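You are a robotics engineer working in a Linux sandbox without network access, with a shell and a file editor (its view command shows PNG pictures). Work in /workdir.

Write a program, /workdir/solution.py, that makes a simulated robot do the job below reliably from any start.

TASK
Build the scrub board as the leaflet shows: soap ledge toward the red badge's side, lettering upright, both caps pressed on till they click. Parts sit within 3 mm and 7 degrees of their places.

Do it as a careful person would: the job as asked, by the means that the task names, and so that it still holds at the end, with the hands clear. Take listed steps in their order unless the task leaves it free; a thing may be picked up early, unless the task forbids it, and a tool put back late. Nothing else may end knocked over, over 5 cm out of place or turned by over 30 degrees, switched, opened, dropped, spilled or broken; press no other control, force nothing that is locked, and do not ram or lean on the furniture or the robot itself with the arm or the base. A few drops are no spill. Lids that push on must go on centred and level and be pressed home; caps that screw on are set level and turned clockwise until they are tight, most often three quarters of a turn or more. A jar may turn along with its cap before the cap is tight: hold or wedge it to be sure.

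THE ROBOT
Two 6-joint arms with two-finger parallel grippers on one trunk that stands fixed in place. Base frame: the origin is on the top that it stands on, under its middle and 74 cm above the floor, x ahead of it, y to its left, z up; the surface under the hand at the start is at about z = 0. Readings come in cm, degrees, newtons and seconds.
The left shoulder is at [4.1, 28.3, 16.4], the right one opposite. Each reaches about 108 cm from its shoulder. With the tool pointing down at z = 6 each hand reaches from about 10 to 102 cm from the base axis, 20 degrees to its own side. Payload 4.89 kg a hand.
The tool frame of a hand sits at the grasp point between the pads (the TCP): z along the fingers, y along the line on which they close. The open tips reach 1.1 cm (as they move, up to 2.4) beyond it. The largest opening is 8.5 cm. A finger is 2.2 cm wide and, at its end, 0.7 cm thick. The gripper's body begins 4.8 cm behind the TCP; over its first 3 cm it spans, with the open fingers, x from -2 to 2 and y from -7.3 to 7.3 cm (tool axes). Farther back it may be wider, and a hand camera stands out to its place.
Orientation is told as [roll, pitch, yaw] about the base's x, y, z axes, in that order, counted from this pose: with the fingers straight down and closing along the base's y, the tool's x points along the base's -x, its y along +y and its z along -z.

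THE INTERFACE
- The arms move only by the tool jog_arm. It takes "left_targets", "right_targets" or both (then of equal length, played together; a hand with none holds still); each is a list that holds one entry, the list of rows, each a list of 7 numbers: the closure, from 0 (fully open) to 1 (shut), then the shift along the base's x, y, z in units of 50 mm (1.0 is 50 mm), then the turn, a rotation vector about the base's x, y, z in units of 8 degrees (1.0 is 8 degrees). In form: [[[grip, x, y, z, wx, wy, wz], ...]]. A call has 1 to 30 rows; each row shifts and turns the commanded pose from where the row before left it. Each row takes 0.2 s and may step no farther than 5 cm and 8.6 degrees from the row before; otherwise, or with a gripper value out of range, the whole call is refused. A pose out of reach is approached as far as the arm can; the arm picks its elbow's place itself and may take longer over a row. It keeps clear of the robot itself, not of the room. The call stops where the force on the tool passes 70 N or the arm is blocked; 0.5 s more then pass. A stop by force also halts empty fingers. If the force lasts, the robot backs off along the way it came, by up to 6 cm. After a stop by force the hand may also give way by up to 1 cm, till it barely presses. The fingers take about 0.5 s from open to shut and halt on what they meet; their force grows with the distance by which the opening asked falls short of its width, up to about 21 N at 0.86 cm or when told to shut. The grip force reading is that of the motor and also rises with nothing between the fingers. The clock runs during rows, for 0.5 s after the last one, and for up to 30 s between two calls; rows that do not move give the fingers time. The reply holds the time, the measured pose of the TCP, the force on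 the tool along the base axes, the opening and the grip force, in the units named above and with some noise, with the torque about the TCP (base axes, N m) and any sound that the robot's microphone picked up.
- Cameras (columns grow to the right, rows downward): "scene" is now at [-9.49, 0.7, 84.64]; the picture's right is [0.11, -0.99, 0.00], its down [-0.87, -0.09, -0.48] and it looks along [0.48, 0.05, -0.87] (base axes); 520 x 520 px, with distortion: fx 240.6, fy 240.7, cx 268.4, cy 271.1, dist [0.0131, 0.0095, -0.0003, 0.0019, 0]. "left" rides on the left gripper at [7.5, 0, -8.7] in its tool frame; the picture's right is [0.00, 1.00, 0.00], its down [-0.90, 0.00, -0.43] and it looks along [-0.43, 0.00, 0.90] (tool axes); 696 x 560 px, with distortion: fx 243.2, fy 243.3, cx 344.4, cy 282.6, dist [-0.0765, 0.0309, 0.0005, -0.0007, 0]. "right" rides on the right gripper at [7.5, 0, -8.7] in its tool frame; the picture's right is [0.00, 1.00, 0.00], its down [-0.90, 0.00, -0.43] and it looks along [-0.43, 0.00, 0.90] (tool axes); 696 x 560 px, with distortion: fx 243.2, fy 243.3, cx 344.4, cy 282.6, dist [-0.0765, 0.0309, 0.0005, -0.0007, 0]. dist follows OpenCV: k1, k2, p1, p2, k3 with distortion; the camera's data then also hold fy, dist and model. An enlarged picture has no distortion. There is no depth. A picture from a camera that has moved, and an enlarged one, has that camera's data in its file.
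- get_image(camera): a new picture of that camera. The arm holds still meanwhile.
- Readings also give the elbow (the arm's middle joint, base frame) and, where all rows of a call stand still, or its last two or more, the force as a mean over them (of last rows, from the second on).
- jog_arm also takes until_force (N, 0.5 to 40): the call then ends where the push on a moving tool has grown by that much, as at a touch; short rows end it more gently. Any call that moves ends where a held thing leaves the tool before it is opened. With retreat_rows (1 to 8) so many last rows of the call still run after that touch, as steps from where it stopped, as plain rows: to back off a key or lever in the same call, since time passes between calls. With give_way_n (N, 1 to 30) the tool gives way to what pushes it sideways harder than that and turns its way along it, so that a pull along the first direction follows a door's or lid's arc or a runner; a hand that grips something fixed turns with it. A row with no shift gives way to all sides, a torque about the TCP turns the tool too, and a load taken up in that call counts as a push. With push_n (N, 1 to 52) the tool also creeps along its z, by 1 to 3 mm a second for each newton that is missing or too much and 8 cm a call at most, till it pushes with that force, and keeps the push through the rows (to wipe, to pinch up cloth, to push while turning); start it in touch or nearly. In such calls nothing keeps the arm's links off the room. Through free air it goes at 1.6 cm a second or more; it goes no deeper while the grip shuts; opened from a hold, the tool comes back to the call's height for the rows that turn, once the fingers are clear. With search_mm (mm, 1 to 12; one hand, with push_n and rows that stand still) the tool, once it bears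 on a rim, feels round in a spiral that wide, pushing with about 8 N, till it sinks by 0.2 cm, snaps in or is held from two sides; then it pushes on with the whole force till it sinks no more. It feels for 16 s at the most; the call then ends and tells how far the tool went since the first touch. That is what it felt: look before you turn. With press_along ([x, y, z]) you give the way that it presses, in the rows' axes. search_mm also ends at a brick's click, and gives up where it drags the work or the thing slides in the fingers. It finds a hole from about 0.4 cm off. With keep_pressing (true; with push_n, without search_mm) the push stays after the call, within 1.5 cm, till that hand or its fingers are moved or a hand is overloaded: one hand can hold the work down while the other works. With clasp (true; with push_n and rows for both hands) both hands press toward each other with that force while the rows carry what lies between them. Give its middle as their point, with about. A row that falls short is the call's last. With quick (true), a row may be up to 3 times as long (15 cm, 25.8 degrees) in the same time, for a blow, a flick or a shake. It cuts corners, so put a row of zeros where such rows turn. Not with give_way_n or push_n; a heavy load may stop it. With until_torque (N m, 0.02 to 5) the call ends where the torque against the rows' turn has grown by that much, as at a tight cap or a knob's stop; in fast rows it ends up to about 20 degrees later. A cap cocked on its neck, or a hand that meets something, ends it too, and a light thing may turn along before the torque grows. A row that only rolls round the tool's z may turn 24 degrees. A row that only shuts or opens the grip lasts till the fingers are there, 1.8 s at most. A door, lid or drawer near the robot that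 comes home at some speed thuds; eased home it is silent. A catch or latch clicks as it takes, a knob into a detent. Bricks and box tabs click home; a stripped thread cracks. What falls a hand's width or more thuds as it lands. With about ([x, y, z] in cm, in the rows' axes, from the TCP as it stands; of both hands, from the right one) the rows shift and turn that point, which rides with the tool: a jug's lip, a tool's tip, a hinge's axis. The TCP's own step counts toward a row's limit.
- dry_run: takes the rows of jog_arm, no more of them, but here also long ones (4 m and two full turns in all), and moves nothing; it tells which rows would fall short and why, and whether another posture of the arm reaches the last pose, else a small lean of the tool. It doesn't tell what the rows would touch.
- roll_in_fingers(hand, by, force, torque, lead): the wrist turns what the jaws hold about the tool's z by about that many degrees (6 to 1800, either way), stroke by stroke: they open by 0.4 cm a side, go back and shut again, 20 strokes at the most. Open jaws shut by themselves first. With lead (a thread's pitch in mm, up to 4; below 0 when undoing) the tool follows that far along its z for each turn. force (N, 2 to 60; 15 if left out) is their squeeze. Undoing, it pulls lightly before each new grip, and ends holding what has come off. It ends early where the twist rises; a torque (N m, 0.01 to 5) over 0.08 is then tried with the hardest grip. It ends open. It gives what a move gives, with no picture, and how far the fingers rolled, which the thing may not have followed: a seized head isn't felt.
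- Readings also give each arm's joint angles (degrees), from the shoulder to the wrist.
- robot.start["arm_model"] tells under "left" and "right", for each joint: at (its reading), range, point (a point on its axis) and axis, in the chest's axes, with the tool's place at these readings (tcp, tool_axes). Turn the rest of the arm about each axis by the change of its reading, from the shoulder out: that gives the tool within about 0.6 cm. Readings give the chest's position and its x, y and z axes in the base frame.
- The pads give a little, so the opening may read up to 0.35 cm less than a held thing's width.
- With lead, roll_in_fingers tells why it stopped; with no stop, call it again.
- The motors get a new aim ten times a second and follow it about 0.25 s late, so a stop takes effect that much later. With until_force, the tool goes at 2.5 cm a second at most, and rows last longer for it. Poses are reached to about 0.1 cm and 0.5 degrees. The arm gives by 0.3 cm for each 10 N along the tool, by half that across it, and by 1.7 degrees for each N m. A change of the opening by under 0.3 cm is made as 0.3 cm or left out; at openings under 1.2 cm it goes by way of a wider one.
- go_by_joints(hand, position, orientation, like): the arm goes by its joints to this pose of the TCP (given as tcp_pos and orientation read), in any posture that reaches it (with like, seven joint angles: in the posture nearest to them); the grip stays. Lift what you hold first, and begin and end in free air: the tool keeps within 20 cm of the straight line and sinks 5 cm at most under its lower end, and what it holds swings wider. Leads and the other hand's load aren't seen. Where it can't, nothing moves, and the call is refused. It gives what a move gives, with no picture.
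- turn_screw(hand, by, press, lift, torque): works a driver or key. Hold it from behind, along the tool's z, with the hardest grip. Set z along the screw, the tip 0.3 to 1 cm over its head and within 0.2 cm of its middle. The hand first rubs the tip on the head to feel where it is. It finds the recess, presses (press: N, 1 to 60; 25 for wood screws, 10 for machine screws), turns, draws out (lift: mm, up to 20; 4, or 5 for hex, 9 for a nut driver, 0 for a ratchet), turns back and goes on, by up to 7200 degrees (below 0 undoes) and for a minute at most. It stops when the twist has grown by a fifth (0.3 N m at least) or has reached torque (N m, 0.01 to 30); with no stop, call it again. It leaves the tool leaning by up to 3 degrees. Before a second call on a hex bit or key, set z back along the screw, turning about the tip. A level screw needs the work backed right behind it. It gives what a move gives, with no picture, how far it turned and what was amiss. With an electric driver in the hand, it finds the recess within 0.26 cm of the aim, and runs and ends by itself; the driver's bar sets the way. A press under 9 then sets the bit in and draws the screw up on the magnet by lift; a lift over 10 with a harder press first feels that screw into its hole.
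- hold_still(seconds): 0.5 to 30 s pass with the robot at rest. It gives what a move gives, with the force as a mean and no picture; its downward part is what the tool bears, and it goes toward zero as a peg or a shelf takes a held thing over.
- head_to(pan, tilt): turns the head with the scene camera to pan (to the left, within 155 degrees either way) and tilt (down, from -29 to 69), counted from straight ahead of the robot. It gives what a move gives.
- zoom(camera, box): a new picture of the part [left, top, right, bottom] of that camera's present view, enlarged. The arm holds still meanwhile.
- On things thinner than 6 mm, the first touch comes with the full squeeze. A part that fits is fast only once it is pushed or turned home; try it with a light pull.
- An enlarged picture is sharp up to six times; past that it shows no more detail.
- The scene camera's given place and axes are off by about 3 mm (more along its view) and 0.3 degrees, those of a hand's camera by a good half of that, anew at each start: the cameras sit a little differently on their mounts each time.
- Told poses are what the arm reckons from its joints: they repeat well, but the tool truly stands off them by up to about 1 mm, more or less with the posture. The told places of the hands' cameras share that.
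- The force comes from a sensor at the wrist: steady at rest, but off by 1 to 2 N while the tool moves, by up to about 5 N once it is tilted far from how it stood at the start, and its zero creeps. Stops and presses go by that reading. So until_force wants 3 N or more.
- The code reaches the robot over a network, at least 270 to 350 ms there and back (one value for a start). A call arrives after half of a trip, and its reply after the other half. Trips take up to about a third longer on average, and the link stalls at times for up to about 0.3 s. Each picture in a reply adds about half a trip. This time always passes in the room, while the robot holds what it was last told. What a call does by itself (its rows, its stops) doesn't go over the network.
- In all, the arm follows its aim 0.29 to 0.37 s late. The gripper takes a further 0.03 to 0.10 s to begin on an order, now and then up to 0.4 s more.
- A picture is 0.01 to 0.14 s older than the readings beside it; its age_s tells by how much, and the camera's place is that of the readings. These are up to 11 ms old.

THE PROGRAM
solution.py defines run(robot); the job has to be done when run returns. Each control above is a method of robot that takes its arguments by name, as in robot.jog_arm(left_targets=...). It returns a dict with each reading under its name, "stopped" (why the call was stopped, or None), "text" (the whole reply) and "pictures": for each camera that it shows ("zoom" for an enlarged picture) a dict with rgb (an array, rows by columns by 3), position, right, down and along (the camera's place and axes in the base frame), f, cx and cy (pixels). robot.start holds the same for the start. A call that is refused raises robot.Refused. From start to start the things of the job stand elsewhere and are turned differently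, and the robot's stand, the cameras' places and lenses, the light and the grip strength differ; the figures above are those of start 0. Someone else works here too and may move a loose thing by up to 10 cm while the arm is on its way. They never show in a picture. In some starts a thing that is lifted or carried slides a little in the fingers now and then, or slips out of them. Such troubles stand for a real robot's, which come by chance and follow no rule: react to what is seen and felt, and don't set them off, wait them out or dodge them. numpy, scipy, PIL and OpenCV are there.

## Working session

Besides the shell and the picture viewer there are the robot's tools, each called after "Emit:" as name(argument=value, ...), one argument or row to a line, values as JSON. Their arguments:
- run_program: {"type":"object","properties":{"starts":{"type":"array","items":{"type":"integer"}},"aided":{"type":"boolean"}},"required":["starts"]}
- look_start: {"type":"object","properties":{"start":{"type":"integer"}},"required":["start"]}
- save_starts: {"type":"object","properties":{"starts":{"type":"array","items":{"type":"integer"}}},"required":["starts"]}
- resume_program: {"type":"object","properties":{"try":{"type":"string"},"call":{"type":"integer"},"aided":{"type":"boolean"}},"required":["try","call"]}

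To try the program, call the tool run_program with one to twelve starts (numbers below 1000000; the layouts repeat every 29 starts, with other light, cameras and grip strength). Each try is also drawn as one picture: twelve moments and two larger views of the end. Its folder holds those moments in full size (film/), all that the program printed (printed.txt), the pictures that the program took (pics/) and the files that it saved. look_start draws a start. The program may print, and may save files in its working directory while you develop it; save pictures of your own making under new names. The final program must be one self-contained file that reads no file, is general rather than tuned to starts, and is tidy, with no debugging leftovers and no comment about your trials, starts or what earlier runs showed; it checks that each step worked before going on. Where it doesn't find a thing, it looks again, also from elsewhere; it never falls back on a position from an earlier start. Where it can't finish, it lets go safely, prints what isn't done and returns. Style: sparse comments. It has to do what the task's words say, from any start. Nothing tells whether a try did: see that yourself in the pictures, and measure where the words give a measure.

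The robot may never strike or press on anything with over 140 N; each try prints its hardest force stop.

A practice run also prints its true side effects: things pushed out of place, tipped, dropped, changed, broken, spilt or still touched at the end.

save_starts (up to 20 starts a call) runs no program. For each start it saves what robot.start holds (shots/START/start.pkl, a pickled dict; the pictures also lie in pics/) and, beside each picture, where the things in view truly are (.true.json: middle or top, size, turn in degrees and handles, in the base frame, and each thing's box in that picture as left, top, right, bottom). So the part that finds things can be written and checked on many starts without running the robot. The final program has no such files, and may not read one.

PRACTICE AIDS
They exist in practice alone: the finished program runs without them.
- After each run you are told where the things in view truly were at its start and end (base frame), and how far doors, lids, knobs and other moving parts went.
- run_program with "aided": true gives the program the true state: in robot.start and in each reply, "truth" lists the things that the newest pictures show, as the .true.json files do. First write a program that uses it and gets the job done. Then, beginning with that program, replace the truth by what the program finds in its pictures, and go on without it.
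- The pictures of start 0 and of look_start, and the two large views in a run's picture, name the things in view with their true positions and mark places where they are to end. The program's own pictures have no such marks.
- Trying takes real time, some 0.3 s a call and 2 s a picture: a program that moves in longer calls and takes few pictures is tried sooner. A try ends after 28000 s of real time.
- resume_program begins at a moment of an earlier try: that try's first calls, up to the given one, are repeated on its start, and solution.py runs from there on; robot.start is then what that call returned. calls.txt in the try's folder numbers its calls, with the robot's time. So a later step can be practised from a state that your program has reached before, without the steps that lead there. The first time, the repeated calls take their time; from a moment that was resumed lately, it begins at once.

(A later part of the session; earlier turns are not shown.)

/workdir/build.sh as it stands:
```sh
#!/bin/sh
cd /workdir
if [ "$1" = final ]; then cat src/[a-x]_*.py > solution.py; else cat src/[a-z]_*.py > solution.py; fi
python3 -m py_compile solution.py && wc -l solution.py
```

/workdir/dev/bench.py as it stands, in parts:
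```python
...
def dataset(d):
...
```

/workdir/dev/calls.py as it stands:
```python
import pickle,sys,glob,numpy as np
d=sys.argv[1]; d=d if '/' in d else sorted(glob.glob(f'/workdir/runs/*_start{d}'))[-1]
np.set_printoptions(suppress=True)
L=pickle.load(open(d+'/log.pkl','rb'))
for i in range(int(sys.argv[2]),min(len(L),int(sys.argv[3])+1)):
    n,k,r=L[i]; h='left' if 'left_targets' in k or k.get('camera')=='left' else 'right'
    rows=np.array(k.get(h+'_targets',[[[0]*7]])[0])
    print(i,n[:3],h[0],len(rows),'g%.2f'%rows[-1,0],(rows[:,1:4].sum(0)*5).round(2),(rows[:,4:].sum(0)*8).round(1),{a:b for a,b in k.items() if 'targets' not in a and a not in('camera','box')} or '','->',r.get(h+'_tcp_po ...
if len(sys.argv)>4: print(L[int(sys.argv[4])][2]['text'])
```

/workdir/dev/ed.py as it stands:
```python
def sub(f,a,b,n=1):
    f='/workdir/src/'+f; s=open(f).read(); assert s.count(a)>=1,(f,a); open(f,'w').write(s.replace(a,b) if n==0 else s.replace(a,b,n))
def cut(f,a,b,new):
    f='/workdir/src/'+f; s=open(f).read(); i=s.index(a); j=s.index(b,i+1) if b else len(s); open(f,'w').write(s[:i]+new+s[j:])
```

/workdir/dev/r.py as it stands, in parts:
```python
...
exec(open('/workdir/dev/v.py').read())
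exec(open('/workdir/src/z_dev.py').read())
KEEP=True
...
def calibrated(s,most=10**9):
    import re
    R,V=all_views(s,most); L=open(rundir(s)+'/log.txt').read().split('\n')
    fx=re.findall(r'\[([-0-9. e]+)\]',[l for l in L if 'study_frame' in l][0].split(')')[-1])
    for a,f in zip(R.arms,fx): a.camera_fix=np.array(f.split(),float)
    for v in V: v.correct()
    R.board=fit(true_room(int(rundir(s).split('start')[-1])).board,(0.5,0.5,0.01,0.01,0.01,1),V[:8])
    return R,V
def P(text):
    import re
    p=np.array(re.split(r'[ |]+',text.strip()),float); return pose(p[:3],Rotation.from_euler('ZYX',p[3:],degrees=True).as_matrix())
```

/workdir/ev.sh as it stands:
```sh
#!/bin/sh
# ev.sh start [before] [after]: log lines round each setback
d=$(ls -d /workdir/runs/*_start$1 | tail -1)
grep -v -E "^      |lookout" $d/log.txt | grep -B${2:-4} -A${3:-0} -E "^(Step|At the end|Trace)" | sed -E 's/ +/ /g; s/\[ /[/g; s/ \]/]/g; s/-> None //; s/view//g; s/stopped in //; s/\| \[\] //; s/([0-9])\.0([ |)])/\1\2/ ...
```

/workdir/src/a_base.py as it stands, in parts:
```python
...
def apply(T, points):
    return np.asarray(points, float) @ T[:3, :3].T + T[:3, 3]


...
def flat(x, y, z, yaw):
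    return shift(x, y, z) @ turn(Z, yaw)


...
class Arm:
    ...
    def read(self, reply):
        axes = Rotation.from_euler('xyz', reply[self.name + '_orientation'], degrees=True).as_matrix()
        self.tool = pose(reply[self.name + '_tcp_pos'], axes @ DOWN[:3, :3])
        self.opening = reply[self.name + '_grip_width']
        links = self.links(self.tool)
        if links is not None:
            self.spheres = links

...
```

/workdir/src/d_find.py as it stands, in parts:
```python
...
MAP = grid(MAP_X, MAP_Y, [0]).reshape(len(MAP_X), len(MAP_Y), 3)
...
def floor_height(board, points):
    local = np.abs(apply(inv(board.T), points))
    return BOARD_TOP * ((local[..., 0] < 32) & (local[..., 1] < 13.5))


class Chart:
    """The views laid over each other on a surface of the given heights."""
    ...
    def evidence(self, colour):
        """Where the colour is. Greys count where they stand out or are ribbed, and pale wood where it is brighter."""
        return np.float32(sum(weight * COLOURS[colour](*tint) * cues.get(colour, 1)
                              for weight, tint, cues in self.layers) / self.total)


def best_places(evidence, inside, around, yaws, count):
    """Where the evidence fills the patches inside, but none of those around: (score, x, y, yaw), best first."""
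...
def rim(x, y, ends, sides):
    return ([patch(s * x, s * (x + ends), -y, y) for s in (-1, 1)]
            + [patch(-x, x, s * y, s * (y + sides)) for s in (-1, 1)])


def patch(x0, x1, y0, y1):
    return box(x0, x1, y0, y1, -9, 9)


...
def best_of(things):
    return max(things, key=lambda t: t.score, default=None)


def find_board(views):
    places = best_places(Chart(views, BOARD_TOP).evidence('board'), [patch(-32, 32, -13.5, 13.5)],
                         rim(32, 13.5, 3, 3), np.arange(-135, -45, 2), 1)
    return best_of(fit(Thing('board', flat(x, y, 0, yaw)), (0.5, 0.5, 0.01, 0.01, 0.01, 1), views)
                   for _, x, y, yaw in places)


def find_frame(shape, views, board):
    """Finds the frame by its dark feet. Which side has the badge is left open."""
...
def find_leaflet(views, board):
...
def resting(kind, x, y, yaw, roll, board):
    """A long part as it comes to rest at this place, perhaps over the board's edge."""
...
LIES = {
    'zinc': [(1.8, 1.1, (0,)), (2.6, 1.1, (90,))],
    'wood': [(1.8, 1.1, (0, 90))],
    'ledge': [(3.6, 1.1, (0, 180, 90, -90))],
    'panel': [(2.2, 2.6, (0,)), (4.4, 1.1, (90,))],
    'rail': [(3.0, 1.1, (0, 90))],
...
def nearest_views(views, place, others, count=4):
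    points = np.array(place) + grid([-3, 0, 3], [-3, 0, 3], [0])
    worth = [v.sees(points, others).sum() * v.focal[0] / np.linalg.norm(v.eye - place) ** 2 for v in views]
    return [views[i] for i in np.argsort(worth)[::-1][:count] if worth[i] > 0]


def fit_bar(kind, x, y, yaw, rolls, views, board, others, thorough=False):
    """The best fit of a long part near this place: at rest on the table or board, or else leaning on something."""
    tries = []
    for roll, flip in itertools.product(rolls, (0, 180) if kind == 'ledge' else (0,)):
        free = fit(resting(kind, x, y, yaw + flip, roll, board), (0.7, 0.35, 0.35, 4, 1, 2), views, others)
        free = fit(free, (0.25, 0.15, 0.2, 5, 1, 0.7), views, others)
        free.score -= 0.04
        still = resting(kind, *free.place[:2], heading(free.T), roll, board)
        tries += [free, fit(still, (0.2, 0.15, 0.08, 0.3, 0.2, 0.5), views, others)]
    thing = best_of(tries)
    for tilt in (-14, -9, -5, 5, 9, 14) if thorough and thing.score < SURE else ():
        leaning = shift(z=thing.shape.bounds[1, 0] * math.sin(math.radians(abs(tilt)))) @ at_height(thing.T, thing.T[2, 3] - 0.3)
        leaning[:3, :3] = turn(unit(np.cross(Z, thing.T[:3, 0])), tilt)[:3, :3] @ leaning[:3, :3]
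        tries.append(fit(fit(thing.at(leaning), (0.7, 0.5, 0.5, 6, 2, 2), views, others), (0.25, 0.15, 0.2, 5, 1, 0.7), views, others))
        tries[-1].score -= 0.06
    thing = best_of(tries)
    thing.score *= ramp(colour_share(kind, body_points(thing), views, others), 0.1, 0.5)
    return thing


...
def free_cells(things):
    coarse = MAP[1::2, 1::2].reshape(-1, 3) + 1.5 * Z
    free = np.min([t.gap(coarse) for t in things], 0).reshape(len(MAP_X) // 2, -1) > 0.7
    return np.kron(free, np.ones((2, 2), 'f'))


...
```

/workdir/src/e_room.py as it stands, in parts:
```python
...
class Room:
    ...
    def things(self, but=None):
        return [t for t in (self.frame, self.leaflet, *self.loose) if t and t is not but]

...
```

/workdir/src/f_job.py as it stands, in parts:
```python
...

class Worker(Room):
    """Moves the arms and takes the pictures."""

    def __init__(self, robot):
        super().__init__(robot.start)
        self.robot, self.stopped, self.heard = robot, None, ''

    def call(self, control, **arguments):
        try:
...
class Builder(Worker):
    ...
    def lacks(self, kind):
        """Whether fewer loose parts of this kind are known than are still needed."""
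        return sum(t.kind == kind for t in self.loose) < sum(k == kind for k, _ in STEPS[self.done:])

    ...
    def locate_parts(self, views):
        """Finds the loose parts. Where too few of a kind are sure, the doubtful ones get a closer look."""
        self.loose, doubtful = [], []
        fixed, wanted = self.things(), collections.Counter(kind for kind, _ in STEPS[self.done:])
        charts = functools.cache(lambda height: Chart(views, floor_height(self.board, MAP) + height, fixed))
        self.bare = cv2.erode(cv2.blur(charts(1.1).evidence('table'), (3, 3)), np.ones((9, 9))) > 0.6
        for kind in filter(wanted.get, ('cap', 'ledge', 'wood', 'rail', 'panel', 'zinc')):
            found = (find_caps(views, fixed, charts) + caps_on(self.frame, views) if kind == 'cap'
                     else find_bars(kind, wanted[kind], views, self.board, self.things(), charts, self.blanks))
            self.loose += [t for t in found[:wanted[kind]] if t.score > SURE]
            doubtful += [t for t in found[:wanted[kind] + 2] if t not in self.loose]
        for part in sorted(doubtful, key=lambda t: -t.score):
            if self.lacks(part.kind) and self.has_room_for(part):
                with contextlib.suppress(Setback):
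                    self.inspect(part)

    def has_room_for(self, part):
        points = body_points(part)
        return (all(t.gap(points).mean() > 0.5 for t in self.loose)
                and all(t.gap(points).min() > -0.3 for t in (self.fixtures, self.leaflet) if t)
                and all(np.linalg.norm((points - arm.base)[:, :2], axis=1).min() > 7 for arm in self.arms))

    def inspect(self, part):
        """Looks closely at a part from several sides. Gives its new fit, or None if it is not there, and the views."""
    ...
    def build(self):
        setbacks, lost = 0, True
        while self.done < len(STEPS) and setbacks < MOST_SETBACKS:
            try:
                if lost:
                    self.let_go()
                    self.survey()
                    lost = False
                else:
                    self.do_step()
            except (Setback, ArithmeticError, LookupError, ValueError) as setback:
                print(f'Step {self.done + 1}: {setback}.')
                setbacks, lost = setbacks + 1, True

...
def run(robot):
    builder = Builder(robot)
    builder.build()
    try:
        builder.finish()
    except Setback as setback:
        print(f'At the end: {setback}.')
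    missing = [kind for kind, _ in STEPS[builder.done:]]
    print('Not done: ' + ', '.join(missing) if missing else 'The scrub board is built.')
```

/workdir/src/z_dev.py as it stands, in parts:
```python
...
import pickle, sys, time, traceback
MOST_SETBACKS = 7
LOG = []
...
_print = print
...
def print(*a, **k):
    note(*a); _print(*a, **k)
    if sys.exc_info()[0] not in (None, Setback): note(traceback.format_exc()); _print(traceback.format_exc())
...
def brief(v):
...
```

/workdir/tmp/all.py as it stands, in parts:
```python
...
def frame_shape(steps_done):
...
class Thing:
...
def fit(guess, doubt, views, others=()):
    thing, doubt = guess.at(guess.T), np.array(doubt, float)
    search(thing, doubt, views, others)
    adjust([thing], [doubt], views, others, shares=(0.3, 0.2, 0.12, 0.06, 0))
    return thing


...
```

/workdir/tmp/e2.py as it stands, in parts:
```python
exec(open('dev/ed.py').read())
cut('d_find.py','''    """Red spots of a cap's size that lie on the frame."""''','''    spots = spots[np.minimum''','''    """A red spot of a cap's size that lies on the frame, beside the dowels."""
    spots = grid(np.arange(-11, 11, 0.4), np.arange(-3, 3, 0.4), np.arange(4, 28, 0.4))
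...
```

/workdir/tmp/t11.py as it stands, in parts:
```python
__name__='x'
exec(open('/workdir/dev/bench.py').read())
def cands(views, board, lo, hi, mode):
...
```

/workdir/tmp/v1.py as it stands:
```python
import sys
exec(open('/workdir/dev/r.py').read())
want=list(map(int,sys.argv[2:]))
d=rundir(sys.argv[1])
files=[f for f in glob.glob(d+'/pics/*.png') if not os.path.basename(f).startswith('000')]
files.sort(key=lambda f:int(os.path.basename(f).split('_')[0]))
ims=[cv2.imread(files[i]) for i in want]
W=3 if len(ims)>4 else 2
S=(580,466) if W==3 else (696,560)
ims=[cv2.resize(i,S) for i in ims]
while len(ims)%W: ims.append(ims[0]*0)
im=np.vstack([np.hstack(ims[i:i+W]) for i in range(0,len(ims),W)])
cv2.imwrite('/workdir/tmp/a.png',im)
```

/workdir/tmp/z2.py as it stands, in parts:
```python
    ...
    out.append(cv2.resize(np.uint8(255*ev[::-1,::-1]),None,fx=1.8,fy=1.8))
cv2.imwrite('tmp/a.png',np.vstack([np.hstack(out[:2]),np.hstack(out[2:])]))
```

```bash
cd /workdir && cat > tmp/z3.py <<'E'
exec(open('/workdir/dev/bench.py').read().split("def one")[0])
out=[]
for d,kind,xy in (('runs/021_start298','panel',(49.8,16.8)),(glob.glob('runs/019_start253')[0] if glob.glob('runs/019_start253') else glob.glob('runs/*_start253')[-1],'zinc',(4,21))):
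    s,B,V,tr=dataset(d)
    B.board=find_board(V); B.frame=find_frame(frame_shape(0),V,B.board); B.leaflet=find_leaflet(V,B.board); fixed=B.things()
    half=8
    for width,height,rolls in LIES[kind]:
        ev=Chart(V,floor_height(B.board,MAP)+height,fixed).evidence(kind)*free_cells(fixed)
        out.append(cv2.resize(np.uint8(255*ev[::-1,::-1]),None,fx=1.8,fy=1.8))
        for p in best_places(ev,[patch(-half+0.3,half-0.3,-width/2,width/2)],rim(half+0.4,width/2+0.3,3,1),np.arange(0,180,4),16):
            if np.hypot(p[1]-xy[0],p[2]-xy[1])<6:
                nv=nearest_views(V,(p[1],p[2],1),fixed)
                _print(kind,width,np.round(p,2),brief(fit_bar(kind,*p[1:],rolls,nv,B.board,fixed)),len(nv))
    _print([ (t['centre'],t['yaw'],t['tilt']) for t in tr if t['kind']==kind])
cv2.imwrite('tmp/a.png',np.vstack([np.hstack(out[:2]),np.hstack(out[2:])]))
E
python3 tmp/z3.py
```

```text
panel 2.2 [ 0.53 50.5  17.75 72.  ] panel 0.41 (50.78 16.58 3.29|75.9 2.6 7.8) 4
panel 4.4 [ 0.48 51.   17.25 76.  ] panel 0.44 (50.70 17.04 0.93|77.0 2.1 101.4) 4
[([50.0, 16.8, 3.1], -104.0, 0)]
zinc 1.8 [ 0.42  4.75 21.5  76.  ] zinc 0.40 (5.22 21.32 0.99|72.1 0.0 -0.1) 4
zinc 2.6 [ 0.52  4.5  21.   72.  ] zinc 0.35 (4.52 21.60 0.96|71.8 -0.4 89.9) 4
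[([4.3, 21.7, 1.0], -113.0, 0), ([22.1, -18.8, 1.9], -88.0, 0), ([25.4, 25.8, 1.9], -88.0, 0), ([16.5, -19.0, 1.9], -88.0, 0)]
```

View /workdir/tmp/a.png

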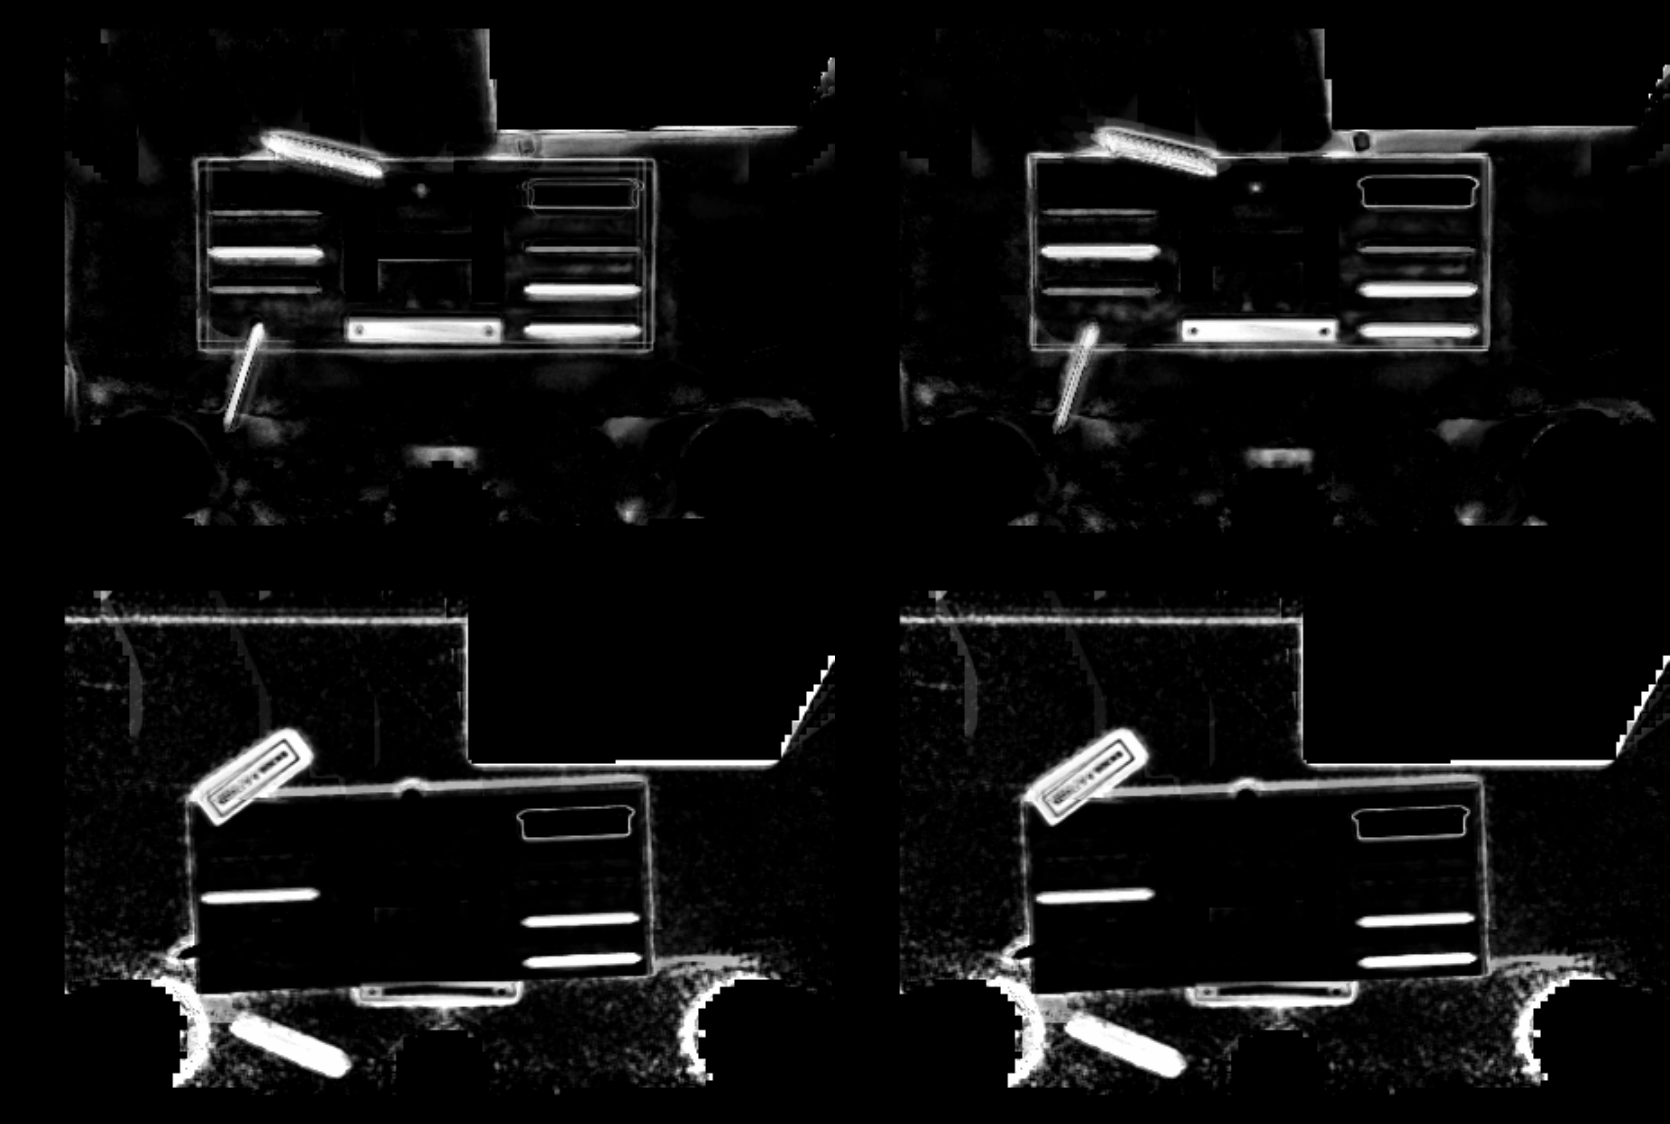

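```bash
cd /workdir && python3 - <<'E'
exec(open('dev/ed.py').read())
sub('d_find.py',"""    for roll, flip in itertools.product(rolls, (0, 180) if kind == 'ledge' else (0,)):
        free = fit(resting(kind, x, y, yaw + flip, roll, board), (0.7, 0.35, 0.35, 4, 1, 2), views, others)
""","""    for aside, roll, flip in itertools.product((0, -0.8, 0.8) if thorough else (0,), rolls, (0, 180) if kind == 'ledge' else (0,)):
        if aside and best_of(tries).score > 0.72:
            break
        guess = resting(kind, *apply(flat(x, y, 0, yaw), aside * Y)[:2], yaw + flip, roll, board)
        free = fit(guess, (0.7, 0.35, 0.35, 4, 1, 2), views, others)
""")
sub('f_job.py',"""            doubtful += [t for t in found[:wanted[kind] + 2] if t not in self.loose]
""","""            doubtful += [t for t in found if self.has_room_for(t)][:wanted[kind] + 2]
""")
E
cat > tmp/z4.py <<'E'
exec(open('/workdir/dev/r.py').read())
R,V=calibrated(298,18)
t0=time.time()
fixed=[Thing('frame',P('36.98 2.97 0.96|-90.0 -0.1 -0.2'),frame_shape(0))]
_print(brief(fit_bar('panel',50.63,16.53,77.3,(0,90),V[15:17],R.board,fixed,True)),time.time()-t0)
_print(brief(fit_bar('panel',31.36,-19.17,90,(0,90),V[13:15],R.board,fixed,True)),time.time()-t0)
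E
./build.sh; python3 tmp/z4.py; python3 dev/bench.py '009_start108' '019_start253' '021_start298' '021_start340'; ./ev.sh 340 8 8
```

```text
1854 solution.py
panel 0.70 (49.95 16.83 3.09|76.6 0.1 -0.3) 0.5797526836395264
panel 0.38 (31.82 -19.07 3.61|89.1 -5.7 8.9) 1.5141360759735107
108(21) b0.55 f0.66 l0.00 n11 MISS zinc(4,21) 21.4 zinc0.59+ panel0.58+ zinc0.42-(44,-37) zinc0.41-(44,-11) 19s
253(21) b0.63 f0.65 l0.90 n12 MISS zinc(4,21) 1.0 MISS panel(41,26) 0.4 wood0.60+ panel0.59+ zinc0.40+ 26s
298(8) b0.60 f0.63 l0.84 n11 MISS wood(37,-19) 0.5 MISS panel(50,16) 99.0 rail0.59+ panel0.48-(31,-19) 22s
340(21) b0.55 f0.58 l0.73 n12  wood0.61+ panel0.60+ rail0.60+ wood0.59+ zinc0.54+ zinc0.41+ 22s
 #31 study_frame [frame 0.80 (26.34 3.55 0.95|92.4 0 0), [0, 1, 2, 3, 4, 5, 6, 7]] frame 0.00 (26.34 3.55 0.95|-87.6 0 0)[[-0.02 -0.02 0.23 -0.01 -0.16 -0.16], [0.12 0.08
 #35 inspect [wood 0.62 (30.82 26.00 1.82|92.5 0 -0.1)] -> [wood 0.68 (30.84 26.02 1.86|92.6 -0.1 -0.1), [13, 14]] 
 #39 inspect [panel 0.60 (41.68 26.71 1.35|127.2 -3.3 94.5)] -> [panel 0.56 (41.67 26.75 1.56|127.5 -7.3 93.8), [15, 16]] 
 #39 survey [] 
 #44 inspect [zinc 0.76 (22.11 -18.89 1.86|92.5 0 -0.1)] -> [zinc 0.76 (22.18 -18.84 1.84|92.5 0.1 -0.3), [17, 18]] 
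 #49 take [right, zinc 0.76 (22.18 -18.84 1.84|92.5 0.1 -0.3), G[(2.30 0.00 1.95|180 0 180) w1.3 c0.0], 3.30, [17, 18]] open 1.27 last 0.69
 #49 t=132 row 6 (right hand): the held thing left the tool | z 16.57 F [-0.1, -0.2, -0.8]
Step 1: the zinc slipped out.
 #85 survey [] 
 #89 inspect [zinc 0.73 (21.95 -17.73 1.84|94.3 0 0.1)] -> [zinc 0.71 (22.02 -17.69 1.90|94.4 0 -0.1), [36, 37]] 
 #94 take [right, zinc 0.71 (22.02 -17.69 1.90|94.4 0 -0.1), G[(2.30 0.00 1.95|180 0 180) w1.3 c0.0], 3.30, [36, 37]] open 1.32 last 0.69
 #96 hold [39] zinc 0.69 (2.19 -0.04 1.93|180 0 -179.9) F 0.79 (26.35 3.54 0.96|-87.5 0 0)
 #98 hold [40] zinc 0.73 (2.33 -0.02 1.92|179.8 0.9 -179.8) F 0.79 (26.42 3.53 0.92|-87.6 0 0.1)
 #102 hold [41, 42] zinc 0.59 (2.28 -0.03 2.04|179.9 1.8 -179.8) F 0.80 (26.43 3.53 0.93|-87.5 -0.1 0.2)
 #105 hold [43, 44] zinc 0.68 (2.34 0.00 2.08|-180 1.9 -179.8) F 0.80 (26.43 3.53 0.93|-87.5 -0.1 0.2)
 #106 lower [right, (0.00 0.00 4.50|180 0 0), 9.30, 20.75] -> True 
--
 #322 hand_over [left, [0, 0, 21.05]] -> right 
 #324 hold [122] panel 0.73 (2.48 -0.04 2.14|0 0.5 179.8) F 0.79 (26.45 3.55 0.90|-87.6 0 0.1)
 #328 hold [123, 124] panel 0.74 (2.36 -0.02 1.79|0 0 179.8) F 0.77 (26.48 3.52 0.92|-87.5 -0.1 0.2)
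 #331 hold [125, 126] panel 0.76 (2.38 0.01 1.75|-0.1 -0.4 179.5) F 0.77 (26.48 3.52 0.92|-87.5 -0.1 0.2)
 #331 t=873 row 8 (right hand): force | z 24.00 F [-0.6, -0.9, 0.3]
 #332 lower [right, (0.00 0.00 21.05|0 0 0), 0.00, 5.40] -> True 
 #337 seated? panel 127 panel 0.87 (26.37 3.56 21.99|-87.6 -0.1 0.8) -> True
 #342 inspect [rail 0.70 (12.45 1.09 1.35|90.6 -0.2 -22.2)] -> [rail 0.64 (12.51 1.15 1.47|90.7 -0.8 -25.5), [128, 129]] 
Step 10: the grip on the rail failed.
 #383 survey [] 
 #388 inspect [rail 0.70 (7.57 5.32 0.67|91.8 0.1 -0.1)] -> [rail 0.75 (7.54 5.27 0.64|91.7 0.1 0), [147, 148]] 
 #393 take [left, rail 0.75 (7.54 5.27 0.64|91.7 0.1 0), G[(3.43 -0.00 2.24|0 10 180) w3 c3.9], 5.00, [147, 148]] open 3.00 last 0.80
 #395 hold [150] rail 0.74 (-2.97 0.03 2.76|0.1 9.9 -180) F 0.77 (26.34 3.53 0.97|-87.5 -0.1 -0.1)
 #397 hold [151] rail 0.76 (-2.97 0.02 2.75|0.1 9.9 -180) F 0.74 (26.31 3.62 0.98|-87.9 0.1 0.1)
 #401 hold [152, 153] rail 0.66 (-2.89 -0.05 2.79|0.4 10.5 179.5) F 0.77 (26.30 3.63 0.97|-88 0.1 0.1)
 #401 t=1058 row 9 (left hand): force | z 29.77 F [2.3, 1.4, -1.4]
 #402 lower [left, (0.00 0.00 24.25|180 0 0), 0.00, 3.35] -> False 
```

```bash
cd /workdir && python3 - <<'E'
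exec(open('dev/ed.py').read())
cut('f_job.py',"            doubtful += [t for t in found if self.has_room_for","    def has_room_for","""            doubtful += found
        looks = collections.Counter()
        for part in sorted(doubtful, key=lambda t: -t.score):
            if self.lacks(part.kind) and looks[part.kind] < wanted[part.kind] + 2 and self.has_room_for(part):
                looks[part.kind] += 1
                with contextlib.suppress(Setback):
                    self.inspect(part)

""")
E
./build.sh;  python3 dev/bench.py '009_start108' '021_start298'; python3 dev/calls.py 340 342 349;  python3 tmp/v1.py 340 128 129 130 147
```

```text
1856 solution.py
108(21) b0.55 f0.66 l0.00 n12 MISS zinc(4,21) 1.0 zinc0.59+ panel0.58+ zinc0.42-(44,-37) zinc0.41-(44,-11) zinc0.39-(64,44) zinc0.39+ 19s
298(8) b0.60 f0.63 l0.84 n12 MISS wood(37,-19) 0.5 MISS panel(50,16) 0.8 rail0.59+ panel0.48-(31,-19) panel0.44-(50,17) panel0.41+ 21s
342 jog l 24 g0.54 [-20.46  -0.81 -24.54] [-28.9   1.1  85.8]  -> [10.67, 6.91, 8.95] [-14.2, 18.4, 85.9] F [1.6, 0.6, -0.8] w 3.92 
343 get l 1 g0.00 [0 0 0] [0 0 0]  -> None None F None w None 
344 jog l 3 g0.54 [ 0.55 -0.82 -2.31] [-0.2 -0.  -0. ]  -> [11.19, 6.09, 6.64] [-14.3, 18.8, 85.9] F [1.9, 0.0, 0.4] w 3.92 
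345 jog l 9 g0.54 [ 0.78 -1.15 -3.21] [0. 0. 0.] {'until_force': 5} -> [11.95, 4.91, 3.43] [-14.3, 18.8, 85.9] F [2.4, 0.2, -0.3] w 3.92 
346 jog l 3 g1.00 [0. 0. 0.] [ 0. -0.  0.]  -> [11.95, 4.91, 3.43] [-14.3, 18.8, 85.9] F [2.2, 0.2, 0.0] w 0.0 
347 jog l 3 g0.54 [0. 0. 0.] [ 0. -0.  0.]  -> [11.95, 4.91, 3.42] [-14.3, 18.8, 85.8] F [2.4, 0.1, 0.0] w 3.89 
348 jog l 4 g0.54 [-1.34  1.97  5.51] [0. 0. 0.]  -> [10.62, 6.92, 8.95] [-14.3, 18.8, 85.9] F [1.8, -0.1, -0.9] w 3.89 
349 jog l 10 g0.54 [ 0.    0.   24.55] [0. 0. 0.]  -> [10.64, 6.94, 33.56] [-14.3, 18.8, 85.8] F [0.9, -0.4, -1.0] w 3.89 
```

View /workdir/tmp/a.png

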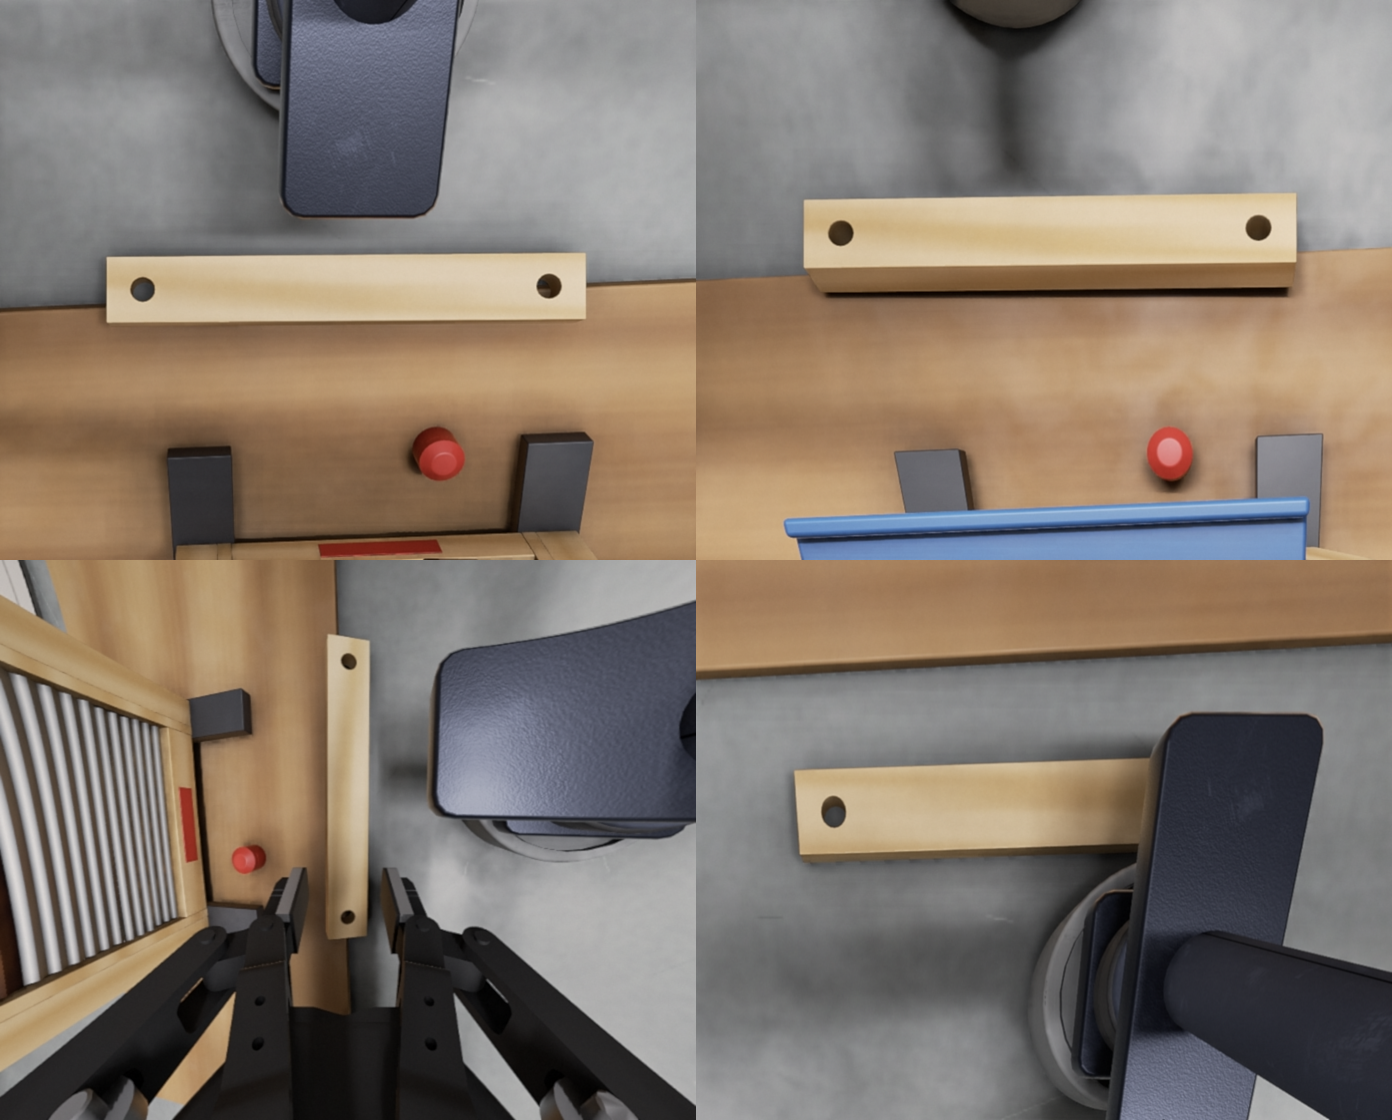

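```bash
cd /workdir && python3 - <<'E'
exec(open('dev/ed.py').read())
sub('f_job.py',"""            except (Setback, ArithmeticError, LookupError, ValueError) as setback:""","""            except TROUBLES as setback:""")
sub('f_job.py',"""    except Setback as setback:
        print(f'At the end""","""    except TROUBLES as setback:
        print(f'At the end""")
sub('f_job.py',"""class Worker(Room):""","""TROUBLES = Setback, ArithmeticError, LookupError, ValueError


class Worker(Room):""")
sub('z_dev.py',"MOST_SETBACKS = 7","MOST_SETBACKS = 10")
E
./build.sh
```

```text
1859 solution.py
```

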